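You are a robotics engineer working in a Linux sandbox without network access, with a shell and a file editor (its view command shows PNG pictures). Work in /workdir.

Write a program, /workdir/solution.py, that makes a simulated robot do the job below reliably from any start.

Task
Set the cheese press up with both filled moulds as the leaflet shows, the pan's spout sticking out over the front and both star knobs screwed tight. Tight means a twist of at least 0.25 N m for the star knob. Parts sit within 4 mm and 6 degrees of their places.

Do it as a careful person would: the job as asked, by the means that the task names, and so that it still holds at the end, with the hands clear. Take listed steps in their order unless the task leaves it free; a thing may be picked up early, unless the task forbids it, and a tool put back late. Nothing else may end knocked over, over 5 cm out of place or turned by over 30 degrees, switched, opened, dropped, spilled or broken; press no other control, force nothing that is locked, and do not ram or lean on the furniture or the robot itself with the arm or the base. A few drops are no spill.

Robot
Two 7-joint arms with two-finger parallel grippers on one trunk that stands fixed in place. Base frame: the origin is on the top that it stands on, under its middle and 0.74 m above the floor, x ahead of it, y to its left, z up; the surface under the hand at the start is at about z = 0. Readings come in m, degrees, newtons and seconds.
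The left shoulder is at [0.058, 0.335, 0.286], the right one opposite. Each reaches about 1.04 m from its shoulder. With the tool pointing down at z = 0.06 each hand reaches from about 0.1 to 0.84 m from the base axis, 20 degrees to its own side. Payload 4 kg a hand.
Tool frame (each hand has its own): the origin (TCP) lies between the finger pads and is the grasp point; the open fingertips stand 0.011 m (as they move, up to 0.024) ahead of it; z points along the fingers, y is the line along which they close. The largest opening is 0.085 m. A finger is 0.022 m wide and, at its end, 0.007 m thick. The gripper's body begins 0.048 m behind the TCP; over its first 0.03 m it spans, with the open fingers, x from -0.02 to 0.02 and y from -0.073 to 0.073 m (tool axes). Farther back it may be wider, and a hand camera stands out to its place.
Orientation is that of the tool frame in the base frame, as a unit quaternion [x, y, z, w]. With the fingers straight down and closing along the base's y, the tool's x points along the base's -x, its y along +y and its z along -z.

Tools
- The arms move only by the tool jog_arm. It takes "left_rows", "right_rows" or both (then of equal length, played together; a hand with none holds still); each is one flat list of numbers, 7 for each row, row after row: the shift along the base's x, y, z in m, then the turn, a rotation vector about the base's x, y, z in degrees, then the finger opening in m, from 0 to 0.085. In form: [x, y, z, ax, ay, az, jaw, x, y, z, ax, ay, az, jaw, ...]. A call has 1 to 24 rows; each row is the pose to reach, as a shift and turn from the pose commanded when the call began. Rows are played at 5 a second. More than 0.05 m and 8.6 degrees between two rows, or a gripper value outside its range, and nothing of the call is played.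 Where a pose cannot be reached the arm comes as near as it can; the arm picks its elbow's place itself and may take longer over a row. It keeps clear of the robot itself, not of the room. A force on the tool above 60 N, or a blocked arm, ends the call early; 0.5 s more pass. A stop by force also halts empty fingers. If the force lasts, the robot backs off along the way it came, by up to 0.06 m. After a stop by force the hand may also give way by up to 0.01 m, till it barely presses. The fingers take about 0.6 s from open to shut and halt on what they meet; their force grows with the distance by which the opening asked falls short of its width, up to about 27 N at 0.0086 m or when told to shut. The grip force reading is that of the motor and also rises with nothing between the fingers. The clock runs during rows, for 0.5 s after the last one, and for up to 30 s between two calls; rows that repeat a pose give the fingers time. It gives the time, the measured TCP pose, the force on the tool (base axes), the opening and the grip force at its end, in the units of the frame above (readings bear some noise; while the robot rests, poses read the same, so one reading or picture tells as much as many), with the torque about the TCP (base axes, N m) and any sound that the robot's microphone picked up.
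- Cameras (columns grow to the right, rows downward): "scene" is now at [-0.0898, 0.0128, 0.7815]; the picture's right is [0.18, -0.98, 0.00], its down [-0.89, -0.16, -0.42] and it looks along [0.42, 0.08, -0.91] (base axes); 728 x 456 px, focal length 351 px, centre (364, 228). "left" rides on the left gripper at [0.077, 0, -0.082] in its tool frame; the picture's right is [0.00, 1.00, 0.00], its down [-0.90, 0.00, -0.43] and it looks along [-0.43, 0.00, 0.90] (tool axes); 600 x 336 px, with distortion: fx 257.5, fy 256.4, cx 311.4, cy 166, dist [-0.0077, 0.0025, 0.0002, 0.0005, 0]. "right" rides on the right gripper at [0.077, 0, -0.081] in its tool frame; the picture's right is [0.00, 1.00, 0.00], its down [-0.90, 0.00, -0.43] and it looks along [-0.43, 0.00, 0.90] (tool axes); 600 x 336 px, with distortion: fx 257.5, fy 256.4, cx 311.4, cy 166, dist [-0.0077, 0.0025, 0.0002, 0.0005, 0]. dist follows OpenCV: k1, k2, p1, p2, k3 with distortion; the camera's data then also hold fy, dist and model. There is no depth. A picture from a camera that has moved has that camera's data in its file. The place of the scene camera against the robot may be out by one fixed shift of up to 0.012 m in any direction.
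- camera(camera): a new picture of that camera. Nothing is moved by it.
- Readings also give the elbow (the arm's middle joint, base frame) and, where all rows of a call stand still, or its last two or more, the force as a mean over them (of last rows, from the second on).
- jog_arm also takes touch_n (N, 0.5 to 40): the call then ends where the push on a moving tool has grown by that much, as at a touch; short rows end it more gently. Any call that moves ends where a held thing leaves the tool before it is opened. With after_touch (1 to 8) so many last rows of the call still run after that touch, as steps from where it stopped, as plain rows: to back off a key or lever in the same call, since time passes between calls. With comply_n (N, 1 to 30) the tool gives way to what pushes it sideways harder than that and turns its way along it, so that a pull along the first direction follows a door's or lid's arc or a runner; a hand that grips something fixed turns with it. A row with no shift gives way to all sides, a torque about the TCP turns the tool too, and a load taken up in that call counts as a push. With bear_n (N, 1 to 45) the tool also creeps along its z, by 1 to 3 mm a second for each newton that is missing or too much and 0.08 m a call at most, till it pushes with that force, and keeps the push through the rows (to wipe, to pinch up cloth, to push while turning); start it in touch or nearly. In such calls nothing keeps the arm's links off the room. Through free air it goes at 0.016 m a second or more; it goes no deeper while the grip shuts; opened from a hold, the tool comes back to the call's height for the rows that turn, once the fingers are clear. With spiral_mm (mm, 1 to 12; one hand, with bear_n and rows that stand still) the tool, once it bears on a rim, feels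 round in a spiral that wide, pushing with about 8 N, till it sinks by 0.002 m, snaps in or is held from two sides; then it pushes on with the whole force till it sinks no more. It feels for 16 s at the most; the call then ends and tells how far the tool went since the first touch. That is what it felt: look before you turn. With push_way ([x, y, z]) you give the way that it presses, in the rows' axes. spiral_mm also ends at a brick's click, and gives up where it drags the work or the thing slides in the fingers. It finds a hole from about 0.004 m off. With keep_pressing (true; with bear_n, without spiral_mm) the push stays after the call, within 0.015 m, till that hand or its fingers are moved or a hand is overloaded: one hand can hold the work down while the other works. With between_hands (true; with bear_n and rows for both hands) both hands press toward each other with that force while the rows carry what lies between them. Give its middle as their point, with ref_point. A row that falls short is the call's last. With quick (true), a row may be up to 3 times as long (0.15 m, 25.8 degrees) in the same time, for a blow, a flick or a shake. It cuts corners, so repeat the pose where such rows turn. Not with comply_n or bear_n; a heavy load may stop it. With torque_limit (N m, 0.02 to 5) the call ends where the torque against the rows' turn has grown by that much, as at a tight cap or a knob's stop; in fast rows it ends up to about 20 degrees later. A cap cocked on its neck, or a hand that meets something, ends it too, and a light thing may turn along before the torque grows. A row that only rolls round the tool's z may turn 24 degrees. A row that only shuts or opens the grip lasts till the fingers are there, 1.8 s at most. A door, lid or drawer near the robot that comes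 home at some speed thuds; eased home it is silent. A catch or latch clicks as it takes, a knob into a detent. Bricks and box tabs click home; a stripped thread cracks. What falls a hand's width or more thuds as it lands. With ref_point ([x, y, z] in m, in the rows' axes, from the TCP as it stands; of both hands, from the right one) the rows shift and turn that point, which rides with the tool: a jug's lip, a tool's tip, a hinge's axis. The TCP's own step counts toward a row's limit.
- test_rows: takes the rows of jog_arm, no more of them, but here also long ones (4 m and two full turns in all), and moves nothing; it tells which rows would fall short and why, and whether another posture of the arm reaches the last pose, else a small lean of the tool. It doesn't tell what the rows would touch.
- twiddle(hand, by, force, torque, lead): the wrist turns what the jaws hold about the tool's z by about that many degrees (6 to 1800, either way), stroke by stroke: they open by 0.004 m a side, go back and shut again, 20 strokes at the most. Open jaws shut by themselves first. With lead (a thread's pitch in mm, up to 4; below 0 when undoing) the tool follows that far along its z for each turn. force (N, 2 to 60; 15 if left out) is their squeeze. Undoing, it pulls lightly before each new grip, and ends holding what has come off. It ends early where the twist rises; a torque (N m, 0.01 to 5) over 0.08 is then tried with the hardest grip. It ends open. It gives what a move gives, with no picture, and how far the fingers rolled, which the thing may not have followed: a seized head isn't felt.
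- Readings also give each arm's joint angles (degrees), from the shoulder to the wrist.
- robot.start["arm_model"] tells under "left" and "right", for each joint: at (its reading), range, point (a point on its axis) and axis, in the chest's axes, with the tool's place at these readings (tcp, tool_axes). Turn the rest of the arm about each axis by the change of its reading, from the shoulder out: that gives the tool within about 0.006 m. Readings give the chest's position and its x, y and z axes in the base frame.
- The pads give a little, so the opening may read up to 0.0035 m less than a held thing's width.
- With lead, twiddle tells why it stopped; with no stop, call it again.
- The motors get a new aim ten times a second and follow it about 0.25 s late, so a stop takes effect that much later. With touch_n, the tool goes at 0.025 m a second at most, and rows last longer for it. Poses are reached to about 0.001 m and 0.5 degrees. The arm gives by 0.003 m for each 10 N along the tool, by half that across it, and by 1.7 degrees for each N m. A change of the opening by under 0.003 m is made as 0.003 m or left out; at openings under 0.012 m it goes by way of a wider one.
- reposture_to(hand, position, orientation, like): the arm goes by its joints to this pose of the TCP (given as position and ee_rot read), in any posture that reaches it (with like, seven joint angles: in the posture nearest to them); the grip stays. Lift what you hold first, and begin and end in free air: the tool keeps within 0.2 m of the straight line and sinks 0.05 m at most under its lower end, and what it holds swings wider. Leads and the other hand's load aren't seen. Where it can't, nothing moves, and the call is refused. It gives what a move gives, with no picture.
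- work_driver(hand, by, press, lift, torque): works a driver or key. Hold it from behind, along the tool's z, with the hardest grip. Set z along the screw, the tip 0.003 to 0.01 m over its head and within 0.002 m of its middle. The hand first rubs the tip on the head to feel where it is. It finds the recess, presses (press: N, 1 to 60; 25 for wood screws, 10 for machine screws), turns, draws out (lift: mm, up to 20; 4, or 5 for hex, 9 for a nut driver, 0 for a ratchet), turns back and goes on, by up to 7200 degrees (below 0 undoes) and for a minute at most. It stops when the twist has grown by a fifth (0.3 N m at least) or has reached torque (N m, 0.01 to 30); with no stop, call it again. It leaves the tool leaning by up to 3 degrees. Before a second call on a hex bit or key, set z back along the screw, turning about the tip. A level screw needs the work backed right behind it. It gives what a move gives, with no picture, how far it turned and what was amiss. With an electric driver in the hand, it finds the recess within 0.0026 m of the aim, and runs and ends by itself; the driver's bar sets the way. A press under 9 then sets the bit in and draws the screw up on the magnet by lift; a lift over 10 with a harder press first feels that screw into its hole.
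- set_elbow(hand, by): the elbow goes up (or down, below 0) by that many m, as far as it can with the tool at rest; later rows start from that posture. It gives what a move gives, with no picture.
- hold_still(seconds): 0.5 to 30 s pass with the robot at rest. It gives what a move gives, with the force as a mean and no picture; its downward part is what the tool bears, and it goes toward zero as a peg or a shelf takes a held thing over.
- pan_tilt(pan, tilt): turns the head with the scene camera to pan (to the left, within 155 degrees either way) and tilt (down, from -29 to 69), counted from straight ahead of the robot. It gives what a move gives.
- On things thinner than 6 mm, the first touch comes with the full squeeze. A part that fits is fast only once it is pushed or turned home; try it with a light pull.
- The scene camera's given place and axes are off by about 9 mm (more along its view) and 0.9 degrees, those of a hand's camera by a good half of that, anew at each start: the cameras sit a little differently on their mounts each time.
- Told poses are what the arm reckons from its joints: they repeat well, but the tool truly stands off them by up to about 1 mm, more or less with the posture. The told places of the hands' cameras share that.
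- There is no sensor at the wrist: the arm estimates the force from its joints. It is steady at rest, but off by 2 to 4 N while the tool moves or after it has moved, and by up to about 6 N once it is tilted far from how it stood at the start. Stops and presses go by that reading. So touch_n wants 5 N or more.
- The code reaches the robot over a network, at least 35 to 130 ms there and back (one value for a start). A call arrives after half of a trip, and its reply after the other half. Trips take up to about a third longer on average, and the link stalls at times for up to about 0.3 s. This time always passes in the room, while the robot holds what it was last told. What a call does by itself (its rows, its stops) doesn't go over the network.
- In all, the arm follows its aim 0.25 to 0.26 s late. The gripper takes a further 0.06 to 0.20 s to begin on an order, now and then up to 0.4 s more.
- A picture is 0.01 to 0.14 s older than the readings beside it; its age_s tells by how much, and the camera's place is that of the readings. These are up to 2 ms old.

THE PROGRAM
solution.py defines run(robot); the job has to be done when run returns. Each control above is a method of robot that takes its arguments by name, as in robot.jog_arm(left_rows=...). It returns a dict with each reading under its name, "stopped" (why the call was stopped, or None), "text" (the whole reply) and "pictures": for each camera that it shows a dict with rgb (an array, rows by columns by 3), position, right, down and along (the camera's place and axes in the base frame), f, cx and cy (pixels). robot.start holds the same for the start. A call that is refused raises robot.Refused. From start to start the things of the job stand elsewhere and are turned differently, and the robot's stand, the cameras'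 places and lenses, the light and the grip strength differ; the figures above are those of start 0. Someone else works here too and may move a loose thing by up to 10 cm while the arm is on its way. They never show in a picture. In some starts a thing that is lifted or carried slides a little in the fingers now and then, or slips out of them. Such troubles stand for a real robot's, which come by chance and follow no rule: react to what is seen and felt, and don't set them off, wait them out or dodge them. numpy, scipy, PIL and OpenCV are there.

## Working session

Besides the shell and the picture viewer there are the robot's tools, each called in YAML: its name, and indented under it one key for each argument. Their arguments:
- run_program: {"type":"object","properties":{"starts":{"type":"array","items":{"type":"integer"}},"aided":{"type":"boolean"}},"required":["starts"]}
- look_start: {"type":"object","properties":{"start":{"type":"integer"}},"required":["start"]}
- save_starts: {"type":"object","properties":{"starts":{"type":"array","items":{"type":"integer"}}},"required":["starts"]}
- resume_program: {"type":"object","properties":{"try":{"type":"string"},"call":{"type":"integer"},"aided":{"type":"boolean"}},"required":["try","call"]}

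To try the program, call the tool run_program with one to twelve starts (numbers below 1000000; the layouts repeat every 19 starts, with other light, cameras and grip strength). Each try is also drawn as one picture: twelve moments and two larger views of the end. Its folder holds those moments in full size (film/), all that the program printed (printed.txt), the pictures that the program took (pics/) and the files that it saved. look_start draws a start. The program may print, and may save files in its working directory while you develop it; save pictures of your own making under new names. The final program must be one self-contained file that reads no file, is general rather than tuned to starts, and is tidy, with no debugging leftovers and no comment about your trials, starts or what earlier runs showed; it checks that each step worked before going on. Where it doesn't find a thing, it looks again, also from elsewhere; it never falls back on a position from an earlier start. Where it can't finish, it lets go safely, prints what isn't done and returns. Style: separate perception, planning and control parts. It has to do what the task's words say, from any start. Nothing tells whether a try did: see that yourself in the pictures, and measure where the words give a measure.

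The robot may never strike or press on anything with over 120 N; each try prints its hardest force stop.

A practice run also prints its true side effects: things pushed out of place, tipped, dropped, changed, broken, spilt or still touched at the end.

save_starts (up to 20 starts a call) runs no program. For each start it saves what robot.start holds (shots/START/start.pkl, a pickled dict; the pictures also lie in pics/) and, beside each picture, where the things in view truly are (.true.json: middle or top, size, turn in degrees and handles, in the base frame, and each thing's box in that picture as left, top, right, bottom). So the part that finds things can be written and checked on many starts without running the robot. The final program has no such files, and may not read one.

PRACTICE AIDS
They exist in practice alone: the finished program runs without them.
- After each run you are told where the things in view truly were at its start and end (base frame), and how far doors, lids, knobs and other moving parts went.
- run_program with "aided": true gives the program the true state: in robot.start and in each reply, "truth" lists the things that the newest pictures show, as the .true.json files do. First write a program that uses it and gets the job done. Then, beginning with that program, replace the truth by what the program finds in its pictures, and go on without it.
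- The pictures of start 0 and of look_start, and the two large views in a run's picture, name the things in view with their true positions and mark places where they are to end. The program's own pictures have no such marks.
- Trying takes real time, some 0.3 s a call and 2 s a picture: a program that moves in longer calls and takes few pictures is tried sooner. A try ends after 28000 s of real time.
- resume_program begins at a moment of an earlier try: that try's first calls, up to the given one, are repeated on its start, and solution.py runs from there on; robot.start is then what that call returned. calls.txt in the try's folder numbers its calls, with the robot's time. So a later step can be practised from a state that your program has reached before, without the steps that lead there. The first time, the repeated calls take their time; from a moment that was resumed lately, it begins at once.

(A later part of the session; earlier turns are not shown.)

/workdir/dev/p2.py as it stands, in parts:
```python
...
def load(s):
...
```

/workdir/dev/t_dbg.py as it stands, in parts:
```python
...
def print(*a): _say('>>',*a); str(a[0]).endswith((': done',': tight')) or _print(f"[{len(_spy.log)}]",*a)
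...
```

```bash
cd /workdir/runs; for s in 100 104; do echo "== $s"; grep -n -A200 "plan star knob" 026_start$s/trace.txt | cut -c1-330 | head -60; done
```

```text
== 100
102:[491] plan star knob (494.2,-139.2,8.0) y30.1 t0.0 right lean 0 to (314.6,-190.6,147.0) y59.9 t0.0 open 60 cost 0.2 t 626.3
103-[501]  confirm star knob True (493.7,-137.7,8.0) y29.9 t0.0 ['0.76/54'] 
104-[506]  confirm star knob True (494.2,-137.7,8.0) y30.2 t0.0 ['0.74/54'] 
105-[511]  lower left 0.0 [-0.3  0.3] [ 1.1  0.4 -0.6]
106-[512]  take 46.1 [  8.6  45.  -23.9  99.7  25.9  41.   37.9]
107-[519]  held True (315.3,-191.8,171.9) y60.0 t0.2 ['0.70/42', '0.58/17']  slack [-0.8  0.7  0.5]
108-[525]  held True (315.1,-191.7,172.0) y60.2 t0.3 ['0.65/43', '0.58/17', '0.60/30']  slack [-0.8  0.7  0.5]
109-[529]   * jog_arm ['stopped in row 2 (right hand): the force on the tool changed by as much as was asked; the commanded pose now l'] [ 312.7 -190.   186.9] [1.2, 2.5, -0.5]
110-[529]  lower left 5.6 [-0.2  0. ] [ 1.2  2.5 -0.5]
111-[532]   * jog_arm ['stopped in row 4 (right hand): the force on the tool changed by as much as was asked; the commanded pose now l'] [ 316.2 -189.6  186.4] [1.5, -2.4, 0.4]
112-[533]  fast True (314.1,-190.6,155.2) y-114.9 t0.4
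113-[538]   * twiddle ['fingers rolled: 720.0', 'strokes: 5'] [ 316.  -189.1  185.9] [1.4, 3.2, -0.5]
114-[540]  lower left -0.7 [0.3 0.2] [ 0.7  1.9 -1.5]
115-[541]   * twiddle ['fingers rolled: 600.0', 'strokes: 4'] [ 312.3 -189.6  180.8] [1.3, 2.6, -0.3]
116-[541] >> star knob: done
117:[542] plan star knob (531.5,-228.0,8.0) y-33.0 t0.0 right lean 0 to (315.0,89.4,147.0) y14.9 t0.0 open 60 cost 0.2 t 806.9
118-[551]  confirm star knob True (531.3,-226.3,8.0) y-32.6 t0.0 ['0.77/54'] 
119-[555]  confirm star knob True (531.5,-226.3,8.0) y-32.6 t0.0 ['0.66/54'] 
120-[560]  lower left -0.5 [-0.3 -0.1] [ 1.6  1.  -1.7]
121-[561]  take 46.1 [ -1.8  45.2 -22.5  98.4  24.7  41.3  60. ]
122-[568]  held True (315.8,89.3,171.7) y14.4 t0.2 ['0.72/40', '0.51/16']  slack [-0.5  0.7  0.2]
123-[574]  held True (315.8,89.4,171.7) y14.6 t0.3 ['0.72/40', '0.51/16', '0.65/32']  slack [-0.5  0.7  0.2]
124-[578]   * jog_arm ['stopped in row 2 (right hand): the force on the tool changed by as much as was asked; the commanded pose now l'] [313.1  88.8 187.4] [-1.2, 0.7, 0.0]
125-[578]  lower left 5.8 [-0.2  0.6] [-1.2  0.7  0. ]
126-[581]   * jog_arm ['stopped in row 6 (right hand): the force on the tool changed by as much as was asked; the commanded pose now l'] [315.5  91.2 186.8] [0.4, -0.9, 0.2]
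127-[582]  fast True (314.4,89.1,155.0) y-161.0 t0.2
128-[588]  lower left 0.6 [-0.4  0.8] [1.5 1.  0.4]
129-[589]   * twiddle ['fingers rolled: 720.0', 'strokes: 6'] [315.1  91.  184.9] [-0.6, 2.3, -1.3]
130-[593]  lower left 0.5 [0.1 0.3] [-0.3  3.2 -1.2]
131-[594]   * twiddle ['fingers rolled: 600.0', 'strokes: 5'] [312.3  90.  181.4] [-0.8, 1.1, 0.4]
132-[594] >> star knob: done
133-[601]  lower left -0.1 [-0.1  0.6] [0.  2.5 0.7]
134-[602]   * twiddle ['fingers rolled: 618.0', 'strokes: 6', 'stopped: the twist at the wrist rose to the torque asked for'] [ 315.6 -188.7  178.9] [-0.3, 1.8, -1.9]
135-[606]   * twiddle ['fingers rolled: 1.0', 'strokes: 2', 'stopped: the twist at the wrist rose to the torque asked for'] [ 316.8 -189.8  179.6] [0.3, 0.8, -1.9]
136-[616] >> star knob: tight
137-[625]  lower left -0.3 [0.  0.5] [ 0.3 -0.1  0.2]
138-[626]   * twiddle ['fingers rolled: 603.0', 'strokes: 6', 'stopped: the twist at the wrist rose to the torque asked for'] [314.2  90.7 177.3] [-1.1, 0.9, -0.7]
139-[630]   * twiddle ['fingers rolled: 1.0', 'strokes: 2', 'stopped: the twist at the wrist rose to the torque asked for'] [315.   91.7 179.1] [-0.8, -1.2, 0.0]
140-[640] >> star knob: tight
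141-[642] >> The press is set up.
== 104
101:[492] plan star knob (451.1,114.3,8.0) y-34.6 t0.0 left lean 0 to (264.7,59.9,147.0) y-60.1 t0.0 open 60 cost 0.18 t 581.4
102-[500]  confirm star knob True (451.5,115.4,8.0) y-34.8 t0.0 ['0.75/54'] 
103-[505]  confirm star knob True (451.7,115.2,8.0) y-34.8 t0.0 ['0.72/54'] 
104-[511]  lower left -0.8 [0.  0.4] [2.  1.3 0.1]
105-[512]  take 46.1 [-110.7  -73.8  -94.   104.1  -75.2   82.4  -21.6]
106-[518]  held True (263.4,59.5,171.1) y-59.5 t0.5 ['0.72/41', '0.00/0']  slack [0.1 0.1 0.7]
107-[524]  held True (263.2,59.3,170.9) y-59.5 t0.5 ['0.71/41', '0.00/0', '0.57/15']  slack [0.1 0.1 0.7]
108-[528]   * jog_arm ['stopped in row 2 (left hand): the force on the tool changed by as much as was asked; the commanded pose now li'] [267.   59.1 187.1] [0.3, 1.3, -1.4]
109-[528]  lower left 4.9 [-0.2  0.2] [ 0.3  1.3 -1.4]
110-[531]   * jog_arm ['stopped in row 3 (left hand): the force on the tool changed by as much as was asked; the commanded pose now li'] [263.3  60.5 186.4] [1.7, 2.2, 0.6]
111-[532]  fast True (265.3,59.3,154.7) y125.5 t0.5
112-[538]   * twiddle ['fingers rolled: 720.0', 'strokes: 5'] [264.5  61.1 184.4] [0.9, 1.9, 0.0]
113-[542]  lower left -0.1 [0.3 0.5] [2.7 1.7 0.9]
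114-[543]   * twiddle ['fingers rolled: 590.0', 'strokes: 7'] [264.1  58.9 180.9] [0.6, 1.2, -0.4]
115-[543] >> star knob: done
116:[544] plan star knob (449.1,39.1,8.0) y-5.0 t0.0 left lean 0 to (265.0,339.9,147.0) y59.9 t0.0 open 60 cost 0.37 t 777.6
117-[553]  confirm star knob True (450.0,39.9,8.0) y-5.0 t0.0 ['0.77/54'] 
118-[558]  confirm star knob True (450.0,39.8,8.0) y-5.1 t0.0 ['0.75/54'] 
119-[564]  lower left -0.7 [ 0.3 -0.2] [1.8 1.8 1.7]
120-[565]  take 46.1 [-105.7  -73.1  -97.2   95.9  -73.8   81.4    6.9]
121-[572]  held True (264.1,339.6,172.6) y60.0 t0.3 ['0.69/42', '0.00/0']  slack [-0.   0.1  0.3]
122-[580]  held True (264.1,339.6,172.7) y60.0 t0.4 ['0.70/42', '0.00/0', '0.48/21']  slack [-0.   0.1  0.3]
123-[584]   * jog_arm ['stopped in row 2 (left hand): the force on the tool changed by as much as was asked; the commanded pose now li'] [266.9 339.9 186.7] [2.7, -1.0, -0.9]
124-[584]  lower left 5.2 [-0.3  0.2] [ 2.7 -1.  -0.9]
125-[587]   * jog_arm ['stopped in row 3 (left hand): the force on the tool changed by as much as was asked; the commanded pose now li'] [263.4 339.7 185.9] [-0.3, 1.2, 0.2]
126-[588]  fast True (265.3,339.6,154.6) y-114.8 t0.5
127-[594]   * twiddle ['fingers rolled: 50.0', 'strokes: 1', 'stopped: the grip shut on nothing'] [235.3 320.2 183.1] [-1.2, 0.9, -0.5]
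128-[594] >> star knob: screwing was stopped: the grip shut on nothing
129-[595]   * jog_arm ['stopped in row 2 (left hand): the held thing left the tool; the commanded pose is now the measured one'] [235.3 319.7 208.1] [0.1, 1.6, -0.9]
130-[595] >> star knob: the left arm was stopped: stopped in row 2 (left hand): the held thing left the tool; the commanded pose is now the measured one
131-[602]  lower left 0.1 [0.1 0.1] [1.4 3.3 2.5]
132-[603]   * twiddle ['fingers rolled: 720.0', 'strokes: 6'] [265.1 340.2 183. ] [-0.1, 0.6, -0.2]
133-[607]   * twiddle ['fingers rolled: 600.0', 'strokes: 5'] [265.3 339.8 180.8] [2.0, 1.6, -0.4]
134-[607] >> star knob: done
135-[614]  lower left 0.4 [ 0.5 -0.1] [1.9 1.3 1.1]
136-[615]   * twiddle ['fingers rolled: 603.0', 'strokes: 6', 'stopped: the twist at the wrist rose to the torque asked for'] [264.2  61.3 177.6] [-1.1, 0.1, 0.0]
137-[619]   * twiddle ['fingers rolled: 1.0', 'strokes: 2', 'stopped: the twist at the wrist rose to the torque asked for'] [264.1  61.6 178.5] [1.4, 1.6, 0.7]
138-[629] >> star knob: tight
139-[635]  lower left -0.6 [-0.5 -0.6] [2.3 1.5 0.5]
140-[636]   * twiddle ['fingers rolled: 651.0', 'strokes: 6', 'stopped: the twist at the wrist rose to the torque asked for'] [265.7 339.9 178.2] [-0.2, 1.5, -1.0]
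141-[638]   * twiddle ['fingers rolled: 0.0', 'strokes: 2', 'stopped: the twist at the wrist rose to the torque asked for'] [266.7 339.9 177.9] [1.9, 1.3, 0.9]
142-[648] >> star knob: tight
143-[650] >> The press is set up.
```

```bash
cd /workdir; cat src/g_control.py
```

```text
# ======================================================================================
# Control
# ======================================================================================

TOUCH = 7.0
THREAD_PITCH = 1.5
TWIST = 0.46


class Impasse(Exception):
    """The job cannot be finished."""


class Setback(Exception):
    """A step did not work out; it may be tried again."""


class OutOfReach(Setback):
    """An arm cannot get to where it should."""


class Loss(Setback):
    """A part is not where it was thought to be."""

    def __init__(self, part, message):
        super().__init__(message)
        self.part = part


class Rig:
    """The robot, with its newest readings."""

    def __init__(self, robot):
        self.robot, self.readings = robot, robot.start
        self.cameras = {name: Camera() for name in ("scene", *HANDS)}
        self.arms = {hand: Arm(self, hand) for hand in HANDS}

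    def ask(self, control, **arguments):
        try:
            return getattr(self.robot, control)(**arguments)
        except self.robot.Refused as refusal:
            raise Setback(f"{control} was refused: {refusal}") from refusal

    def call(self, control, **arguments):
        self.readings = self.ask(control, **arguments)
        return self.readings

    def view_of(self, name, picture):
        solids = list(ROBOT_STAND)
        for hand, arm in self.arms.items():
            shape = finger_solids(arm.opening) if hand == name else hand_solids(arm.opening)
            solids += [solid.moved(arm.tool) for solid in shape] + arm_solids(hand, arm.elbow, arm.tool)
        return View(self.cameras[name], picture, solids)

    def look(self, name):
        self.call("hold_still", seconds=0.5)
        return self.view_of(name, self.ask("camera", camera=name)["pictures"][name])


class Arm:
    """One arm. `aim` is the pose and `jaw` the opening that it was last told to take."""

    def __init__(self, rig, hand):
        self.rig, self.hand = rig, hand
        self.aim, self.jaw = self.tool, min(self.opening, WIDEST)
        self.load = self.grip = self.least_opening = None

    def reading(self, name):
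        return np.array(self.rig.readings[f"{self.hand}_{name}"], float)

    @property
    def tool(self):
        pose = frame(self.reading("position") * 1000)
        pose[:3, :3] = Rotation.from_quat(self.reading("ee_rot")).as_matrix()
        return pose

    @property
    def opening(self):
        return float(self.reading("gripper_width")) * 1000

    @property
    def elbow(self):
        return self.reading("elbow") * 1000

    @property
    def parked(self):
        return length(self.tool[:3, 3] - parking(self.hand)[:3, 3]) < 20

    @property
    def place(self):
        """The place of the aim, wound as the wrist is."""
        roll = -HANDS[self.hand] * self.reading("joint angles")[6]
        return place_of(self.hand, self.aim, np.clip(roll, -120, 120))

    def _rows(self, tools):
        rows, previous = [], np.zeros(3)
        for tool in tools:
            turn = turn_between(self.aim, tool)
            previous = min(turn, turn - 360 * unit(turn), key=lambda choice: length(choice - previous))
            rows += [*(tool[:3, 3] - self.aim[:3, 3]) / 1000, *previous, self.jaw / 1000]
        return {f"{self.hand}_rows": [float(number) for number in rows]}

    def play(self, tools, **options):
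        """Runs through poses; tells whether a touch ended that. Any other stop, and a lost load, is a Setback."""
        for first in range(0, len(tools), 24):
            batch = tools[first : first + 24]
            stopped = self.rig.call("jog_arm", **self._rows(batch), **options)["stopped"] or ""
            self.aim = self.tool if stopped or "bear_n" in options else batch[-1]
            if self.load:
                self._check_load("left the tool" in stopped)
            if "asked" in stopped:
                return True
            if stopped:
                raise Setback(f"the {self.hand} arm was stopped: {stopped}")
        return False

    def _check_load(self, gone):
        part = self.load
        part.pose = self.tool @ self.grip
        if gone or self.opening < THINNEST:
            self.release()
            raise Loss(part, f"the {part.kind.name} slipped out of the {self.hand} hand")
        if self.opening < self.least_opening:
            self.least_opening = 0.0
            raise Setback(f"the {part.kind.name} has turned in the {self.hand} hand")

    def reaches(self, way):
        places = np.vstack([in_between(a, b, 250, 60) for a, b in itertools.pairwise(way)])
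        try:
            return "every row is in reach" in self.rig.ask("test_rows", **self._rows(tool_frames(places[:24])))["text"]
        except Setback:
            return False

    def follow(self, way):
        """Goes along a way, with a moment's rest at each corner, so as not to cut it."""
        step, turn = (26, 6) if self.load else (44, 8)
        places = []
        for start, end in itertools.pairwise(way):
            if np.abs(end - start).max() > 0.05:
                places += places[-1:] + list(in_between(start, end, step, turn))
        if places:
            self.play(tool_frames(np.array(places)))

    def go(self, tool, step=20.0, **options):
        """Goes straight to a nearby pose, by the shortest turn; tells whether a touch ended that."""
        start, end = self.place, place_of(self.hand, tool)
        end[3] = start[3] + wrapped(end[3] - start[3])
        return self.play(tool_frames(in_between(start, end, step, 6)), **options)

    def settle(self, tool):
        """Goes to a nearby pose and takes out what the arm then still lacks."""
        self.go(tool)
        for _ in range(2):
            if length(self.tool[:3, 3] - tool[:3, 3]) < 0.45 and length(turn_between(self.tool, tool)) < 0.25:
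                break
            self.aim = self.tool
            self.go(tool)

    def straighten(self):
        """Brings the elbow back over the shoulder; for use at the parking place."""
        if abs(self.reading("joint angles")[2]) > 20:
            self.rig.call(
                "reposture_to",
                hand=self.hand,
                position=(self.aim[:3, 3] / 1000).tolist(),
                orientation=Rotation.from_matrix(self.aim[:3, :3]).as_quat().tolist(),
                like=[-50, 9, 0, 99, 0, 73, 0],
            )
            self.aim = self.tool

    def set_jaw(self, opening):
        if opening != self.jaw:
            self.jaw = opening
            self.play([self.aim])

    def lower(self, tool):
        """Goes down to a pose, but stops at a touch; gives the height that is then left."""
        self.go(tool, step=5.0, touch_n=TOUCH)
        return self.tool[2, 3] - tool[2, 3]

    def feel_in(self, width):
        """Feels round for the hole that the load has missed, and lets it sink in."""
        self.rig.call("jog_arm", **self._rows([self.aim] * 2), bear_n=TOUCH, spiral_mm=width, push_way=(-UP).tolist())
        self.aim = self.tool
        self.play([self.aim])

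    def draw(self, shift):
        """Draws along what the fingertips touch, bearing lightly on it."""
        self.go(nudged(self.aim, shift), step=5.0, bear_n=TOUCH - 1, push_way=(-UP).tolist())

    def take(self, part, grasp):
        """Shuts the fingers on a part and checks the width that they find."""
        self.set_jaw(0.0)
        if not grasp.widths[0] < self.opening < grasp.widths[1]:
            width = self.opening
            self.set_jaw(grasp.opening)
            raise Loss(part, f"the {self.hand} hand found {width:.0f} mm instead of the {part.kind.name}")
        self.load, self.grip, self.least_opening = part, inverse(grasp.pose), 0.5 * self.opening

    def release(self, opening=None):
        self.load = None
        self.set_jaw(opening or min(self.opening + 14, WIDEST))

    def turn_load(self, angle):
        """Turns the load about its own axis while bearing lightly on it."""
        start = self.aim @ self.grip
        angles = np.linspace(0, angle, int(abs(angle) / 7.5) + 2)[1:]
        self.play([start @ frame(yaw=angle) @ inverse(self.grip) for angle in angles[:24]], bear_n=4)

    def load_is_fast(self):
        """Tries the load with a light pull."""
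        start = self.aim
        self.go(raised(start, 1.0))
        fast = self.go(raised(start, 7.0), step=1.0, touch_n=TOUCH - 1)
        self.aim = self.tool
        self.go(start, step=2.0)
        return fast

    def twiddle(self, angle):
        """Screws on what lies between the jaws; gives the angle rolled and whether the full twist was reached."""
        reply = self.rig.call("twiddle", hand=self.hand, by=angle, lead=THREAD_PITCH, torque=TWIST, force=25)
        self.aim, self.jaw = self.tool, min(self.opening, WIDEST)
        stopped = reply["stopped"] or ""
        if stopped and "torque asked" not in stopped:
            raise Setback(f"screwing was stopped: {stopped}")
        return float(reply["fingers rolled"]), bool(stopped)
```

View /workdir/runs/026_start104/film.png

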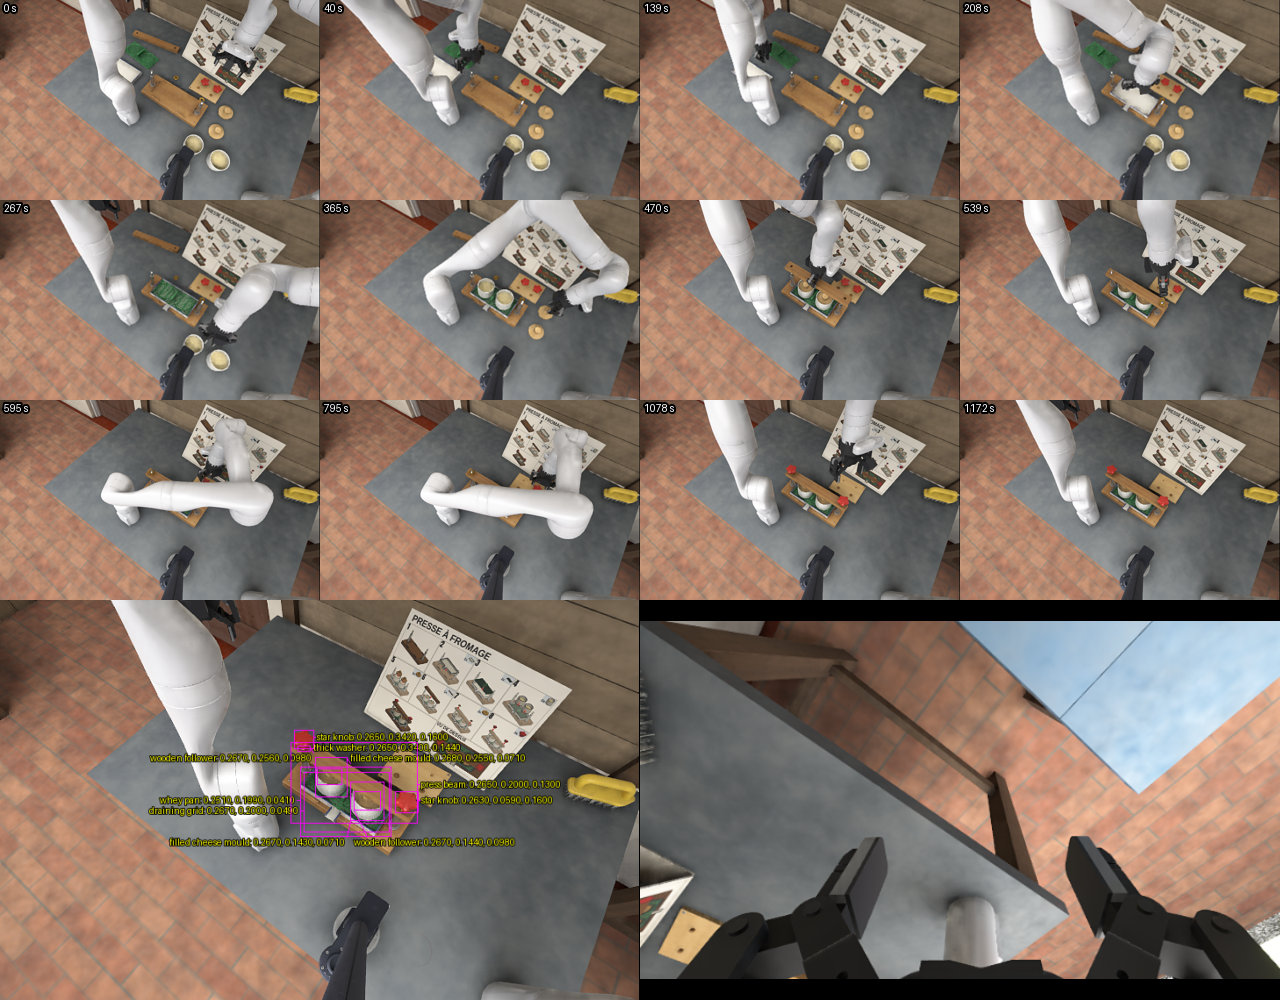

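```bash
cd /workdir/dev; cat > j1.py <<'EOF'
import pickle,sys,numpy as np
np.set_printoptions(suppress=True,linewidth=200,precision=1)
L=pickle.load(open(f'../runs/{sys.argv[1]}/log.pkl','rb'))
h=sys.argv[2]
for i in range(int(sys.argv[3]),int(sys.argv[4])):
    n,k,r=L[i]
    if isinstance(r,dict) and h+'_position' in r and n not in('camera','hold_still'):
        print(i+1,n,{a:(len(b)//7 if 'rows' in a else b) for a,b in k.items() if a not in('position','orientation','like','push_way')},np.array(r[h+'_position'])*1000,np.array(r[h+'_joint angles']),np.array(r[h+'_elbow'])*1000,round(r[h+'_gripper_width']*1000,1),r['time_s'])
EOF
python j1.py 026_start104 left 478 608; python - <<'EOF'
import pickle
L=pickle.load(open('/workdir/runs/026_start104/log.pkl','rb'))
print(L[593][2]['text'])
for j in L[0][2]['arm_model']['left']['joints'] if 'joints' in L[0][2]['arm_model']['left'] else [L[0][2]['arm_model']['left']]: print(j)
EOF
```

```text
479 jog_arm {'left_rows': 1} [265.8 339.4 183.7] [-101.4  -27.2  -69.1  135.   -30.4   58.8   36.4] [ 90.  134.  656.9] 30.0 571.0
480 jog_arm {'left_rows': 1} [265.1 340.1 184.5] [-102.2  -27.3  -69.8  134.5  -29.8   59.4   36. ] [ 93.1 134.1 657.1] 30.0 571.7
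481 jog_arm {'left_rows': 4, 'touch_n': 7.0} [264.8 339.6 165.6] [-106.4  -26.6  -75.6  136.9  -31.9   54.8   37.2] [105. 141. 659.] 30.0 573.1
482 jog_arm {'left_rows': 1} [264.8 339.6 165.6] [-106.4  -26.6  -75.6  136.9  -31.9   54.8   37.2] [105. 141. 659.] 41.6 574.2
483 jog_arm {'left_rows': 5} [264.8 339.  246.4] [-92.9 -29.8 -55.6 126.2 -25.3  73.3  33.9] [ 63.2 116.  648.1] 41.6 575.8
487 jog_arm {'left_rows': 2} [276.8 343.7 313.8] [-91.3 -29.2 -50.5 114.5 -22.1  85.4  31.5] [ 57.2 119.9 651. ] 41.6 578.0
488 jog_arm {'left_rows': 1} [276.6 343.8 313.5] [-91.3 -29.2 -50.5 114.5 -22.1  85.4  31.5] [ 57.  121.1 650.9] 85.3 579.2
494 jog_arm {'left_rows': 10} [452.6 113.  148.8] [-109.2  -64.2  -85.7   98.3  -64.    90.2  -26.7] [175.  -33.8 463.1] 85.3 585.3
495 jog_arm {'left_rows': 1} [452.8 112.9 148.8] [-109.1  -64.3  -85.6   98.4  -64.1   90.2  -26.7] [175.  -33.8 463.1] 60.3 586.2
496 jog_arm {'left_rows': 1} [452.8 112.9 148.8] [-109.1  -64.3  -85.6   98.4  -64.1   90.2  -26.7] [175.  -33.8 463.1] 60.3 587.0
497 jog_arm {'left_rows': 1} [453.2 113.  150.6] [-109.2  -64.2  -85.5   98.2  -63.9   90.3  -26.8] [175.1 -34.1 464.1] 60.3 587.7
498 jog_arm {'left_rows': 1} [453.2 112.9 149.3] [-109.2  -64.5  -85.6   97.8  -63.7   90.6  -27.6] [175.  -34.9 461.8] 60.3 588.5
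501 jog_arm {'left_rows': 4} [453.2 114.9  70.5] [-110.4  -71.4  -91.3  102.4  -71.5   85.   -23.6] [188.  -50.  414.1] 60.3 591.1
502 jog_arm {'left_rows': 1} [453.1 113.5  70.8] [-110.1  -71.2  -91.3  102.9  -71.9   84.7  -23.3] [187.  -50.  415.1] 60.3 591.8
503 jog_arm {'left_rows': 1} [453.1 113.6  70.8] [-110.2  -71.2  -91.3  102.9  -71.9   84.7  -23.3] [187.  -50.  415.1] 60.3 592.6
508 jog_arm {'left_rows': 1} [453.  114.4  65.5] [-110.3  -71.6  -91.7  103.2  -72.4   84.3  -23. ] [188. -50. 412.] 60.3 595.8
509 jog_arm {'left_rows': 1} [453.5 113.6  65.3] [-110.3  -71.7  -91.8  103.   -72.5   84.4  -23.2] [187.9 -51.  412.1] 60.3 596.6
510 jog_arm {'left_rows': 1} [453.2 114.6  64.3] [-110.3  -71.7  -91.8  103.2  -72.6   84.2  -22.9] [187.9 -51.  412.1] 60.3 597.4
511 jog_arm {'left_rows': 6, 'touch_n': 7.0} [453.4 114.5  38.8] [-110.8  -74.   -94.   104.   -75.3   82.4  -22.1] [193.1 -54.1 395.9] 60.3 599.1
512 jog_arm {'left_rows': 1} [453.5 114.8  40. ] [-110.7  -73.8  -94.   104.1  -75.2   82.4  -21.6] [192.1 -54.1 397.1] 46.1 600.6
514 jog_arm {'left_rows': 16} [265.6  58.6 203.3] [-72.8 -45.3 -83.2 112.5 -45.8  79.2 -26.5] [-39.8  42.9 577. ] 46.1 606.3
520 jog_arm {'right_rows': 19} [265.9  58.3 203.1] [-73.  -45.3 -83.3 112.4 -45.8  79.3 -26.5] [-39.   42.9 577.3] 46.1 615.0
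524 jog_arm {'right_rows': 19} [265.9  58.3 203.1] [-73.  -45.3 -83.3 112.4 -45.8  79.3 -26.5] [-39.   42.9 577.3] 46.1 621.7
525 jog_arm {'left_rows': 1} [267.4  59.1 191.4] [-73.9 -46.  -84.7 113.5 -47.   77.9 -25.4] [-36.   38.1 572.8] 46.1 622.8
526 jog_arm {'left_rows': 1} [266.5  59.  191.9] [-72.9 -46.1 -84.  114.  -47.2  77.3 -25.6] [-40.9  39.  573. ] 46.1 623.6
527 jog_arm {'left_rows': 1} [267.7  58.1 192.7] [-73.1 -46.1 -84.1 113.7 -47.1  77.5 -25.7] [-40.   39.  572.9] 46.1 624.3
528 jog_arm {'left_rows': 2, 'touch_n': 7.0} [267.   59.1 187.1] [-74.  -46.3 -85.1 114.  -47.5  77.4 -25.2] [-36.2  36.  572.1] 46.1 625.4
529 jog_arm {'left_rows': 24, 'bear_n': 4} [263.3  60.4 186.4] [ -89.5  -19.6 -127.3  115.   -19.    54.8  116.9] [ 43.  184.  681.1] 46.1 630.8
530 jog_arm {'left_rows': 1} [263.3  60.5 186.4] [ -89.6  -19.6 -127.2  114.9  -19.2   54.9  117. ] [ 43.  184.  679.8] 46.1 631.5
531 jog_arm {'left_rows': 6, 'touch_n': 6.0} [263.3  60.5 186.4] [ -89.6  -19.6 -127.2  115.   -19.3   54.9  117.1] [ 43.  184.  679.8] 46.1 632.6
532 jog_arm {'left_rows': 1} [263.3  60.4 186.4] [ -89.7  -19.8 -127.2  114.8  -19.3   55.1  117.1] [ 44.1 183.  680.1] 46.1 633.4
533 jog_arm {'left_rows': 1} [263.5  60.3 186.4] [ -89.9  -20.1 -127.3  114.4  -19.3   55.7  117.1] [ 44.  181.1 679.2] 59.6 634.5
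534 jog_arm {'left_rows': 1} [263.5  60.3 186.3] [ -89.9  -20.1 -127.3  114.4  -19.3   55.7  117.1] [ 44.  181.1 679.2] 62.9 635.8
535 jog_arm {'left_rows': 1} [264.6  60.2 186.3] [ -89.9  -19.9 -127.2  114.7  -19.4   55.1  117.3] [ 43.8 182.1 680. ] 62.9 636.5
536 jog_arm {'left_rows': 1} [265.   59.8 186. ] [ -89.1  -19.7 -126.8  115.1  -19.1   54.3  116.2] [ 41.8 183.9 680. ] 62.9 637.3
537 jog_arm {'left_rows': 1} [264.9  59.8 186. ] [ -89.1  -19.6 -126.9  115.1  -19.    54.3  116.7] [ 41.8 183.9 680. ] 62.9 638.0
538 twiddle {'hand': 'left', 'by': 720, 'lead': 1.5, 'torque': 0.46, 'force': 25} [264.5  61.1 184.4] [ -86.5  -22.2 -120.8  114.8  -23.8   56.6  115.4] [ 34.9 167.  673. ] 67.6 706.4
539 jog_arm {'left_rows': 1} [265.3  60.1 184.2] [ -85.   -22.1 -120.2  115.1  -23.2   55.6  114.2] [ 31.1 168.  674.1] 67.6 707.1
540 jog_arm {'left_rows': 1} [264.1  59.5 184.3] [ -84.8  -22.2 -120.2  115.2  -23.2   55.6  114.1] [ 29.9 168.  673.2] 67.6 707.9
541 jog_arm {'left_rows': 1} [264.9  60.2 184.3] [ -85.1  -22.2 -120.2  115.2  -23.2   55.6  114.3] [ 30.9 167.9 672.9] 67.6 708.7
542 jog_arm {'left_rows': 1, 'touch_n': 7.0} [265.   60.4 181.9] [ -85.1  -22.2 -120.3  115.7  -23.5   54.8  114.5] [ 30.9 167.9 672.9] 67.6 709.5
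543 twiddle {'hand': 'left', 'by': np.float64(600.0), 'lead': 1.5, 'torque': 0.46, 'force': 25} [264.1  58.9 180.9] [ -86.5  -22.6 -121.4  114.9  -23.8   56.   165. ] [ 35. 164. 672.] 69.6 776.7
544 jog_arm {'left_rows': 2} [264.4  59.1 210.1] [ -83.7  -19.8 -119.   111.9  -20.4   60.5  161.7] [ 29.2 185.  680. ] 69.6 777.6
546 jog_arm {'left_rows': 24} [421.3  41.  215.6] [-100.9  -54.   -90.    89.2  -54.    90.9   28. ] [113.1 -10.1 528. ] 69.6 783.4
547 jog_arm {'left_rows': 7} [449.5  37.  148.9] [-104.7  -63.9  -89.9   90.4  -64.    89.9    2.2] [144.9 -41.  465.2] 69.6 785.4
548 jog_arm {'left_rows': 1} [449.4  37.  148.9] [-104.6  -63.9  -89.9   90.5  -64.    89.9    2.2] [144.9 -41.  465.2] 60.3 786.3
549 jog_arm {'left_rows': 1} [449.3  37.  149. ] [-104.6  -63.9  -89.9   90.5  -64.    89.9    2.2] [144.9 -41.  465.2] 60.3 787.1
550 jog_arm {'left_rows': 1} [449.2  37.  150.1] [-104.6  -63.8  -89.9   90.4  -63.9   90.     2.1] [145.1 -41.  466.1] 60.3 787.8
551 jog_arm {'left_rows': 1} [450.1  37.8 148.9] [-104.8  -63.9  -90.    90.4  -64.    89.9    2.2] [146.1 -41.  465. ] 60.3 788.6
554 jog_arm {'left_rows': 4} [450.3  38.4  70.6] [-105.5  -70.1  -95.4   95.   -70.6   83.3    5.4] [153.9 -56.9 423.1] 60.3 791.1
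555 jog_arm {'left_rows': 1} [450.9  37.4  70.9] [-105.4  -70.1  -95.4   94.8  -70.6   83.3    5.2] [153.9 -56.9 423.1] 60.3 791.9
556 jog_arm {'left_rows': 1} [450.2  38.4  71.8] [-105.   -70.1  -95.    95.2  -70.5   83.     4.7] [151. -58. 423.] 60.3 792.6
561 jog_arm {'left_rows': 1} [450.1  38.4  65.1] [-105.1  -70.7  -95.5   95.4  -71.1   82.6    4.9] [152.1 -58.9 419.1] 60.3 795.9
562 jog_arm {'left_rows': 1} [450.8  37.4  65.3] [-105.6  -70.7  -95.8   94.4  -70.6   83.2    4.9] [154.9 -57.9 418.9] 60.3 796.6
563 jog_arm {'left_rows': 1} [450.2  37.5  64.8] [-105.4  -70.5  -95.9   95.1  -71.    82.7    5.9] [154.1 -58.  420. ] 60.3 797.4
564 jog_arm {'left_rows': 6, 'touch_n': 7.0} [450.7  37.7  38.9] [-105.7  -73.2  -97.2   95.9  -73.8   81.4    6.9] [158.  -63.1 402.1] 60.3 799.1
565 jog_arm {'left_rows': 1} [450.7  37.7  39.1] [-105.7  -73.1  -97.2   95.9  -73.8   81.4    6.9] [156.9 -62.9 402.2] 46.1 800.8
567 jog_arm {'left_rows': 24} [371.9 445.9 179.6] [-147.8  -55.3  -76.5  116.5  -53.5   85.4   26.3] [350.  135.1 520. ] 46.1 807.9
568 jog_arm {'left_rows': 8} [266.1 339.3 204.1] [-124.   -58.6  -50.4  132.1  -41.3   93.2   11.2] [255.6  26.1 500.9] 46.1 810.1
574 jog_arm {'right_rows': 24} [266.3 339.7 204.2] [-124.2  -58.5  -50.5  132.1  -41.3   93.2   11.2] [255.8  26.9 502. ] 46.1 819.4
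575 jog_arm {'right_rows': 5} [266.3 339.6 204.3] [-124.1  -58.5  -50.6  132.   -41.3   93.2   11.2] [255.8  26.9 502. ] 46.1 821.0
579 jog_arm {'right_rows': 24} [266.3 339.7 204. ] [-124.1  -58.4  -50.6  132.1  -41.3   93.1   11.2] [255.8  26.9 502. ] 46.1 828.0
580 jog_arm {'right_rows': 5} [266.3 339.7 204. ] [-124.1  -58.4  -50.6  132.1  -41.3   93.1   11.2] [255.8  26.9 502. ] 46.1 829.6
581 jog_arm {'left_rows': 1} [266.7 340.  192.2] [-124.6  -59.   -52.2  133.6  -42.7   91.6   11.9] [260.   27.1 497.9] 46.1 832.7
582 jog_arm {'left_rows': 1} [266.4 339.5 190.8] [-124.   -59.7  -51.8  133.9  -42.9   91.4   11.6] [258.   21.9 494.1] 46.1 833.5
583 jog_arm {'left_rows': 1} [268.1 339.6 191.9] [-125.   -59.6  -52.1  133.5  -42.9   92.2   12.2] [262.9  25.9 495. ] 46.1 834.2
584 jog_arm {'left_rows': 2, 'touch_n': 7.0} [266.9 339.9 186.7] [-125.2  -59.8  -52.9  134.1  -43.4   91.5   12.3] [265.   25.9 493.1] 46.1 835.3
585 jog_arm {'left_rows': 24, 'bear_n': 4} [263.5 339.7 185.9] [-80.6  -7.8 -68.3 134.2  -9.3  49.7 115.8] [ 39.9 269.  701.9] 46.1 840.7
586 jog_arm {'left_rows': 1} [263.4 339.7 185.9] [-80.6  -7.8 -68.2 134.2  -9.4  49.7 115.7] [ 39.9 269.  701.9] 46.1 841.5
587 jog_arm {'left_rows': 6, 'touch_n': 6.0} [263.4 339.7 185.9] [-80.5  -7.8 -68.1 134.2  -9.3  49.7 115.6] [ 39.9 269.  701.9] 46.1 842.5
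588 jog_arm {'left_rows': 1} [263.4 339.7 185.9] [-80.5  -7.8 -68.1 134.2  -9.3  49.7 115.6] [ 39.9 269.  701.9] 46.1 843.3
589 jog_arm {'left_rows': 1} [263.5 339.7 185.8] [-80.3  -7.7 -68.  134.2  -9.2  49.7 115.9] [ 40.  270.1 701.9] 60.8 844.2
590 jog_arm {'left_rows': 1} [263.4 339.7 185.8] [-80.3  -7.7 -68.  134.2  -9.2  49.7 115.9] [ 40.  270.1 701.9] 60.8 845.0
591 jog_arm {'left_rows': 1} [265.1 340.8 185.7] [-80.3  -7.2 -67.6 134.2  -9.3  49.4 116.4] [ 40.9 273.1 702.1] 60.8 845.8
592 jog_arm {'left_rows': 1} [265.6 340.  185.7] [-79.7  -8.1 -66.9 134.4 -10.   49.2 116.9] [ 38.9 268.  702. ] 60.8 846.5
593 jog_arm {'left_rows': 1} [264.7 339.2 185.6] [-79.2  -9.  -66.8 134.6 -10.3  49.1 116.9] [ 38. 262. 701.] 60.8 847.2
594 twiddle {'hand': 'left', 'by': 720, 'lead': 1.5, 'torque': 0.46, 'force': 25} [235.3 320.2 183.1] [-85.2 -25.9 -59.9 138.7 -26.3  57.5  10.1] [ 36.  142.9 661.9] 0.0 867.6
595 jog_arm {'left_rows': 2} [235.3 319.7 208.1] [-80.9 -28.  -53.2 135.2 -24.5  64.    9.7] [ 19.9 132.  655.1] 0.0 868.4
597 jog_arm {'left_rows': 7} [265.3 339.9 235. ] [-71.8 -16.2 -51.7 127.9 -14.5  63.   28. ] [ 13.9 216.  687.9] 0.0 870.5
598 jog_arm {'left_rows': 1} [265.2 339.9 234.9] [-71.8 -16.3 -51.7 128.  -14.5  62.9  28. ] [ 13.9 216.  687.9] 61.6 871.8
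599 jog_arm {'left_rows': 1} [265.2 339.9 234.9] [-71.8 -16.3 -51.7 128.  -14.5  62.9  28. ] [ 13.9 216.  687.9] 61.6 872.6
600 jog_arm {'left_rows': 1} [265.2 339.7 234.8] [-73.3 -16.6 -53.2 127.8 -14.5  63.2  28. ] [ 16.  212.  687.9] 61.6 873.3
601 jog_arm {'left_rows': 1} [264.8 341.  234.7] [-72.9 -16.7 -52.  128.  -14.9  63.1  29. ] [ 16.2 212.  686.9] 61.6 874.1
602 jog_arm {'left_rows': 10, 'touch_n': 7.0} [265.1 340.  185.1] [-78.   -7.5 -65.8 134.6  -9.3  48.8  18.6] [ 38.  273.  702.1] 61.6 876.7
603 twiddle {'hand': 'left', 'by': 720, 'lead': 1.5, 'torque': 0.46, 'force': 25} [265.1 340.2 183. ] [-21.9  -2.9 -16.5 135.5  -2.3  47.7   6.6] [ 37. 327. 706.] 70.4 938.6
604 jog_arm {'left_rows': 1} [264.9 339.8 182.9] [-21.4  -3.3 -17.3 135.9  -1.3  47.1   4.6] [ 33.1 326.1 705.9] 70.4 939.3
605 jog_arm {'left_rows': 1} [265.  340.  183.1] [-21.6  -3.  -17.1 135.6  -1.5  47.5   5. ] [ 36.  325.8 706. ] 70.4 940.1
606 jog_arm {'left_rows': 1} [264.9 339.9 182.8] [-21.4  -3.3 -17.3 135.9  -1.3  47.1   4.6] [ 33.9 325.9 706. ] 70.4 940.8
607 twiddle {'hand': 'left', 'by': np.float64(600.0), 'lead': 1.5, 'torque': 0.46, 'force': 25} [265.3 339.8 180.8] [ -6.4  -3.1  -2.8 136.5  -0.6  46.6  63.9] [ 36.  333.  706.2] 70.4 989.4
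608 jog_arm {'left_rows': 2} [264.6 339.9 209.7] [ -6.4  -6.9  -2.5 132.7  -0.7  54.   64.1] [  9.  330.  703.9] 70.4 990.3
time_s: 867.6
left_position: [0.2353, 0.3202, 0.1831]
left_ee_rot: [0.96, 0.28, 0.003, -0.003]
left_ft_force: [-1.2, 0.9, -0.5]
left_mean force: [-2.26, 0.18, -0.47]
left_moment: [-0.21, 0.03, 0.0]
left_gripper_width: 0.0
left_grip_force: 27.8
left_joint angles: [-85.2, -25.9, -59.9, 138.7, -26.3, 57.5, 10.1]
left_elbow: [0.036, 0.1429, 0.6619]
right_position: [0.2895, -0.61, 0.2993]
right_ee_rot: [0.906, -0.423, 0.001, 0.002]
right_ft_force: [0.6, 0.5, -0.4]
right_mean force: [0.58, 0.3, -0.34]
right_moment: [-0.11, 0.14, -0.1]
right_gripper_width: 0.0853
right_grip_force: 0.0
right_joint angles: [-55.1, 8.5, -5.2, 98.9, 1.1, 72.5, -0.4]
right_elbow: [0.091, -0.3829, 0.702]
chest position: [-0.0, 0.0, 0.2859]
chest axes: [[1.0, 0.0, 0.0], [0.0, 1.0, 0.0], [0.0, 0.0, 1.0]]
head pan, tilt: [35.8, 63.4]
fingers rolled: 50.0
strokes: 1
stopped: the grip shut on nothing
{'at': [4.72, 10.7, 41.1, 87.59, -7.08, 84.3, -143.41], 'range': [[-175.0, 175.0], [-126.0, 126.0], [-175.0, 175.0], [2.0, 145.0], [-175.0, 175.0], [-117.0, 117.0], [-175.0, 175.0]], 'point': [[0.06, 0.33, -0.1283], [0.0604, 0.3354, 0.0], [0.0999, 0.3385, 0.2068], [0.1425, 0.3302, 0.4127], [0.3128, 0.4486, 0.3914], [0.3975, 0.5113, 0.381], [0.3978, 0.5112, 0.2135]], 'axis': [[0.0, 0.0, -1.0], [0.0823, 0.9966, 0.0], [0.185, -0.0153, 0.9826], [-0.5818, 0.8042, 0.122], [0.7991, 0.5931, -0.0984], [-0.596, 0.803, -0.0006], [0.0011, 0.0001, -1.0]], 'slides': [False, False, False, False, False, False, False], 'tcp': [0.398, 0.5112, 0.0715], 'tool_axes': [[-1.0, 0.0001, -0.0011], [0.0001, 1.0, 0.0001], [0.0011, 0.0001, -1.0]]}
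```

```bash
cd /workdir; sed -n 1,260p src/e_planning.py
```

```text
# ======================================================================================
# Planning
# ======================================================================================

DOWN = frame(tilt=(180, 0, 0))
EYE_IN_TOOL = np.array([77.0, 0.0, -82.0])
GAZE_IN_TOOL = unit(np.array([-0.33, 0.0, 0.94]))
MARGINS = (2, 4, 7, 11, 16)
HIGHEST = 560.0


def tool_frame(place):
    """The tool's pose for a place: x, y, z, the bearing of its camera's side, and its lean about x and y."""
    return frame(place[:3], place[3], (place[4], place[5], 0)) @ DOWN


def place_of(hand, tool, roll_near=0.0):
    """The place for a tool pose, with its bearing wound so that the wrist's roll is near `roll_near`."""
    upright = tool @ DOWN
    middle = bearing(wrist_of(tool) - SHOULDERS[hand]) + roll_near
    return np.array([*tool[:3, 3], middle + wrapped(yaw_of(upright) - middle), *tilt_from(UP, upright[:3, 2])[:2]])


def parking(hand):
    return tool_frame((290, HANDS[hand] * 610, 300, HANDS[hand] * 50, 0, 0))


def beyond(value, limit, scale):
    return (np.maximum(value - limit, 0) / scale) ** 2


def strain(hand, tools):
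    """How awkward tool poses are for an arm with its elbow up; from about 4 on they are out of reach."""
    reach = wrist_of(tools) - SHOULDERS[hand]
    distance, out = length(reach), unit(reach * [1, 1, 0])
    lift = np.arcsin(reach[..., 2] / distance) + np.arccos(
        np.clip((UPPER_ARM**2 + distance**2 - FOREARM**2) / (2 * UPPER_ARM * distance), -1, 1)
    )
    forearm = unit(reach - UPPER_ARM * (out * np.cos(lift)[..., None] + UP * np.sin(lift)[..., None]))
    pointing = tools[..., :3, 2]
    bend = np.degrees(np.arccos(np.clip((forearm * pointing).sum(-1), -1, 1)))
    roll = np.degrees(np.arccos(np.clip((unit(np.cross(pointing, forearm)) * tools[..., :3, 1]).sum(-1), -1, 1)))
    swing = HANDS[hand] * bearing(reach)
    return (
        beyond(300, distance, 25) + beyond(distance, 680, 24) + beyond(190, length(reach[..., :2]), 45)
        + beyond(bend, 100, 10) + beyond(25, bend, 18) + beyond(roll, 110, 28)
        + beyond(-55, swing, 25) + beyond(swing, 100, 25) + 0.1 * (roll / 90) ** 2
    )


def clearance(relief, tool, opening):
    """The room that the hand has at a pose and on its way straight down to it; 0 if it touches something."""
    skin = hand_skin(round(opening))
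    points = carry(tool, skin)
    behind_tips = tip_reach(opening) - skin[:, 2]
    room = 0
    for margin in MARGINS:
        if (points[:, 2] - np.minimum(margin, 0.3 * behind_tips) < relief.under(points, margin)).any():
            break
        room = margin
    return room


@functools.cache
def hand_skin(opening):
    return np.vstack([solid.skin(np.clip(solid.half.mean() * 0.7, 7, 20)) for solid in hand_solids(opening)])


def crowding(room):
    """The cost of having only so much room."""
    return np.inf if room == 0 else 6.0 / room - 6.0 / MARGINS[-1]


def in_between(start, end, step, turn):
    """Places from one to another, without the first, at most `step` mm and `turn` degrees apart."""
    count = max(length(end[:3] - start[:3]) / step, length(end[3:] - start[3:]) / turn)
    return np.linspace(start, end, max(1, int(np.ceil(count))) + 1)[1:]


def tool_frames(places):
    turns = Rotation.from_rotvec(at_height(places[:, 4:], 0), degrees=True)
    turns = turns * Rotation.from_rotvec(places[:, 3:4] * UP, degrees=True)
    poses = np.tile(np.eye(4), (len(places), 1, 1))
    poses[:, :3, :3], poses[:, :3, 3] = turns.as_matrix(), places[:, :3]
    return poses @ DOWN


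def routes(hand, start, goal, hull, relief, loaded):
    """Ways from one place to another as lists of corner places, the best first.

    `hull` holds points of the hand and its load in the tool frame. A load travels low, and over the
    free table where it can.
    """
    margin, headroom, floor = (10, 14, 30) if loaded else (22, 25, 95)

    def spread_out(places):
        tools = tool_frames(places)
        return np.einsum("nij,kj->nki", tools[:, :3, :3], hull) + tools[:, None, :3, 3] * [1, 1, 0]

    ends = spread_out(np.array([start, goal]))

    def lowest(one, other):
        points = spread_out(np.vstack([one, in_between(one, other, 14, 5)]))
        from_ends = np.minimum(length(points - ends[0]), length(points - ends[1]))
        # Near its ends a way may keep closer to things, and it has to pass what towers there.
        close = relief.under(points, 4)
        ground = np.where(from_ends > 2 * margin, relief.under(points, margin), close * (close < HIGHEST))
        return (np.maximum(ground + headroom, floor) - points[..., 2]).max()

    def lifted(place, z):
        return np.array([*place[:2], z, *place[3:]])

    def way_by(via):
        if via is None:
            z = lowest(start, goal)
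            return [start, lifted(start, max(z, start[2])), lifted(goal, max(z, goal[2])), goal]
        first, second = lowest(start, via), lowest(via, goal)
        if not loaded:
            first = second = max(first, second, (start[2] + goal[2]) / 2)
        return [start, lifted(start, max(first, start[2])), lifted(via, first), lifted(via, second),
                lifted(goal, max(second, goal[2])), goal]

    def cost(way):
        places = np.vstack([in_between(a, b, 30, 12) for a, b in itertools.pairwise(way)])
        awkward = np.maximum(strain(hand, tool_frames(places)).max(), 0.5)
        heights = places[:, 2].max() + places[:, 2].mean()
        track = np.vstack([stroke(a[:2], b[:2], 5) for a, b in itertools.pairwise(way)])
        over_things = 5 * np.count_nonzero(relief.under(track, 16)) * loaded
        return (len(places) + len(way)) / 40 + awkward + heights / (150 if loaded else 1500) + over_things / 100

    ways = [way_by(None)]
    if length(goal[:2] - start[:2]) > 40 or abs(goal[3] - start[3]) > 40:
        spots = [ring(110, 8, (start[:2] + goal[:2]) / 2), ring(220, 8, (start[:2] + goal[:2]) / 2)]
        spots += [ring(radius, 8, goal[:2]) for radius in (75, 150) if loaded]
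        for spot in np.vstack(spots):
            before, after = length(spot - start[:2]), length(goal[:2] - spot)
            for share in [before / (before + after)] + [0.0, 1.0] * loaded:
                ways.append(way_by(np.array([*spot, 0, *(start + share * (goal - start))[3:]])))
    return sorted((way for way in ways if max(place[2] for place in way) < HIGHEST), key=cost)


def viewpoint(hand, target, distance, slant, relief, wish=None):
    """A tool pose whose camera looks at a point from a distance, about `slant` off the vertical; None if none.

    `wish` gives a further cost for a pose.
    """
    sight = EYE_IN_TOOL + distance * GAZE_IN_TOOL
    choices = []
    for yaw, pitch in itertools.product(range(0, 360, 15), range(-30, 76, 15)):
        tool = frame(yaw=yaw) @ frame(tilt=(0, -pitch, 0)) @ DOWN
        tool[:3, 3] = target - tool[:3, :3] @ sight
        off_vertical = length(tilt_from(-UP, tool[:3, :3] @ GAZE_IN_TOOL))
        cost = strain(hand, tool) + ((off_vertical - slant) / 27) ** 2 + (pitch / 90) ** 2
        choices.append((cost + (wish(tool) if wish else 0), tool))
    for cost, tool in sorted(choices, key=lambda choice: choice[0]):
        if cost < 5 and clearance(relief, raised(tool, -15), WIDEST) == MARGINS[-1]:
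            return tool
    return None


# ---- Grasps --------------------------------------------------------------------------


@dataclass
class Hold:
    """Where a kind of part is pinched: at which spots (x, y, bearing of the hand's camera side), and how."""

    spots: list
    floor: float
    width: float
    openings: tuple


LEANS = (0, 12, -12, 24, -24, 35, -35)

# The height of the TCP over a knob's underside while it is screwed on.
KNOB_DEPTH = 31.0

HOLDS = {
    PAN: Hold([(x, 54.5, yaw) for x in (0, 25, -25) for yaw in (0, 180)], 6.5, 3, (24, 14)),
    GRID: Hold([(0, 0, 90), (0, 0, -90)], 12, 10, (26,)),
    MOULD: Hold([(*spot, bearing(spot) + s * 90) for spot in ring(40.5, 24) for s in SIDES], 45, 4, (22, 14)),
    FOLLOWER: Hold([(0, 0, yaw) for yaw in ANY_SPIN], 18, 30, (44, 38)),
    BEAM: Hold([(0, 0, 0), (0, 0, 180)], 3.5, 40, (56, 48)),
    WASHER: Hold([(0, 0, yaw) for yaw in ANY_SPIN], -0.4, 29, (42, 37)),
    KNOB: Hold([(*spot, bearing(spot) + s * 90) for spot in ring(2, 5) for s in SIDES], 9.5, 46, (60, 55)),
}


@dataclass
class Waist:
    """Where a toppled part is pinched: how far along its axis, how deep, and how wide it is there.

    Let go at the tilt `steady`, it settles on its underside.
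    """

    z: float
    depth: float
    width: float
    steady: float


WAISTS = {WASHER: Waist(3, 5, 29, 0), KNOB: Waist(20, 8, 46, 0), FOLLOWER: Waist(6, 8, 75, 50)}


@dataclass
class Grasp:
    """The tool's pose in the part's frame, the jaws' opening before they shut, and the widths that they may find."""

    pose: np.ndarray
    opening: float
    widths: tuple
    cost: float


def grasps(kind, upright=False):
    hold = HOLDS[kind]
    for (x, y, yaw), lean, opening in itertools.product(hold.spots, (0,) if upright else LEANS, hold.openings):
        # A leaning finger reaches a flat part only with its lower corner.
        aside = -np.clip(lean / 3, -8, 8) if kind is WASHER else 0.0
        z = hold.floor + (11 - abs(aside)) * np.sin(np.radians(abs(lean)))
        pose = frame((x, y, z), yaw) @ frame(tilt=(0, -lean, 0)) @ DOWN @ frame((-aside, 0, -tip_reach(hold.width)))
        cost = (lean / (14 if kind is WASHER else 22)) ** 2 + 0.4 * (opening < hold.openings[0]) + (kind is PAN) * abs(x) / 40
        yield Grasp(pose, opening, (max(hold.width - 4, THINNEST), hold.width + 4), cost)


def cross_grasps(part, slews, leans):
    """Grasps on a toppled part. The fingers close along the level line across it, or one slewed from that."""
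    waist = WAISTS[part.kind]
    middle = frame(carry(part.pose, UP * waist.z), bearing(part.pose[:3, 2]))
    for slew, yaw, lean, aside, spare in itertools.product(slews, (0, 180), leans, (0, 7, -7), (13, 8)):
        tool = middle @ frame(yaw=slew) @ frame(yaw=yaw, tilt=(0, lean, 0)) @ DOWN
        tool = tool @ frame((aside, 0, waist.depth - tip_reach(waist.width)))
        widths = ((part.kind.height if slew else waist.width) - 4, waist.width + 4)
        cost = abs(lean - np.mean(leans)) / 14 + abs(slew) / 60 + abs(aside) / 4 + 0.4 * (spare < 13)
        yield Grasp(inverse(part.pose) @ tool, min(waist.width + spare, WIDEST), widths, cost)


@dataclass
class Transfer:
    """Which hand takes a part by which grasp to which pose."""

    part: Thing
    hand: str
    grasp: Grasp
    goal: np.ndarray
    cost: float


def roll_of(hand, tools):
    return wrapped(bearing(tools[..., :3, 0]) - bearing(wrist_of(tools) - SHOULDERS[hand]))


def with_roll(hand, roll):
    """A cost for tool poses that keeps the wrist near one roll."""
    return lambda tool: ((roll_of(hand, tool) - roll) / 25) ** 2


def with_sight(points, solids):
    """A cost for tool poses whose camera has one of the solids between itself and the points."""
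```

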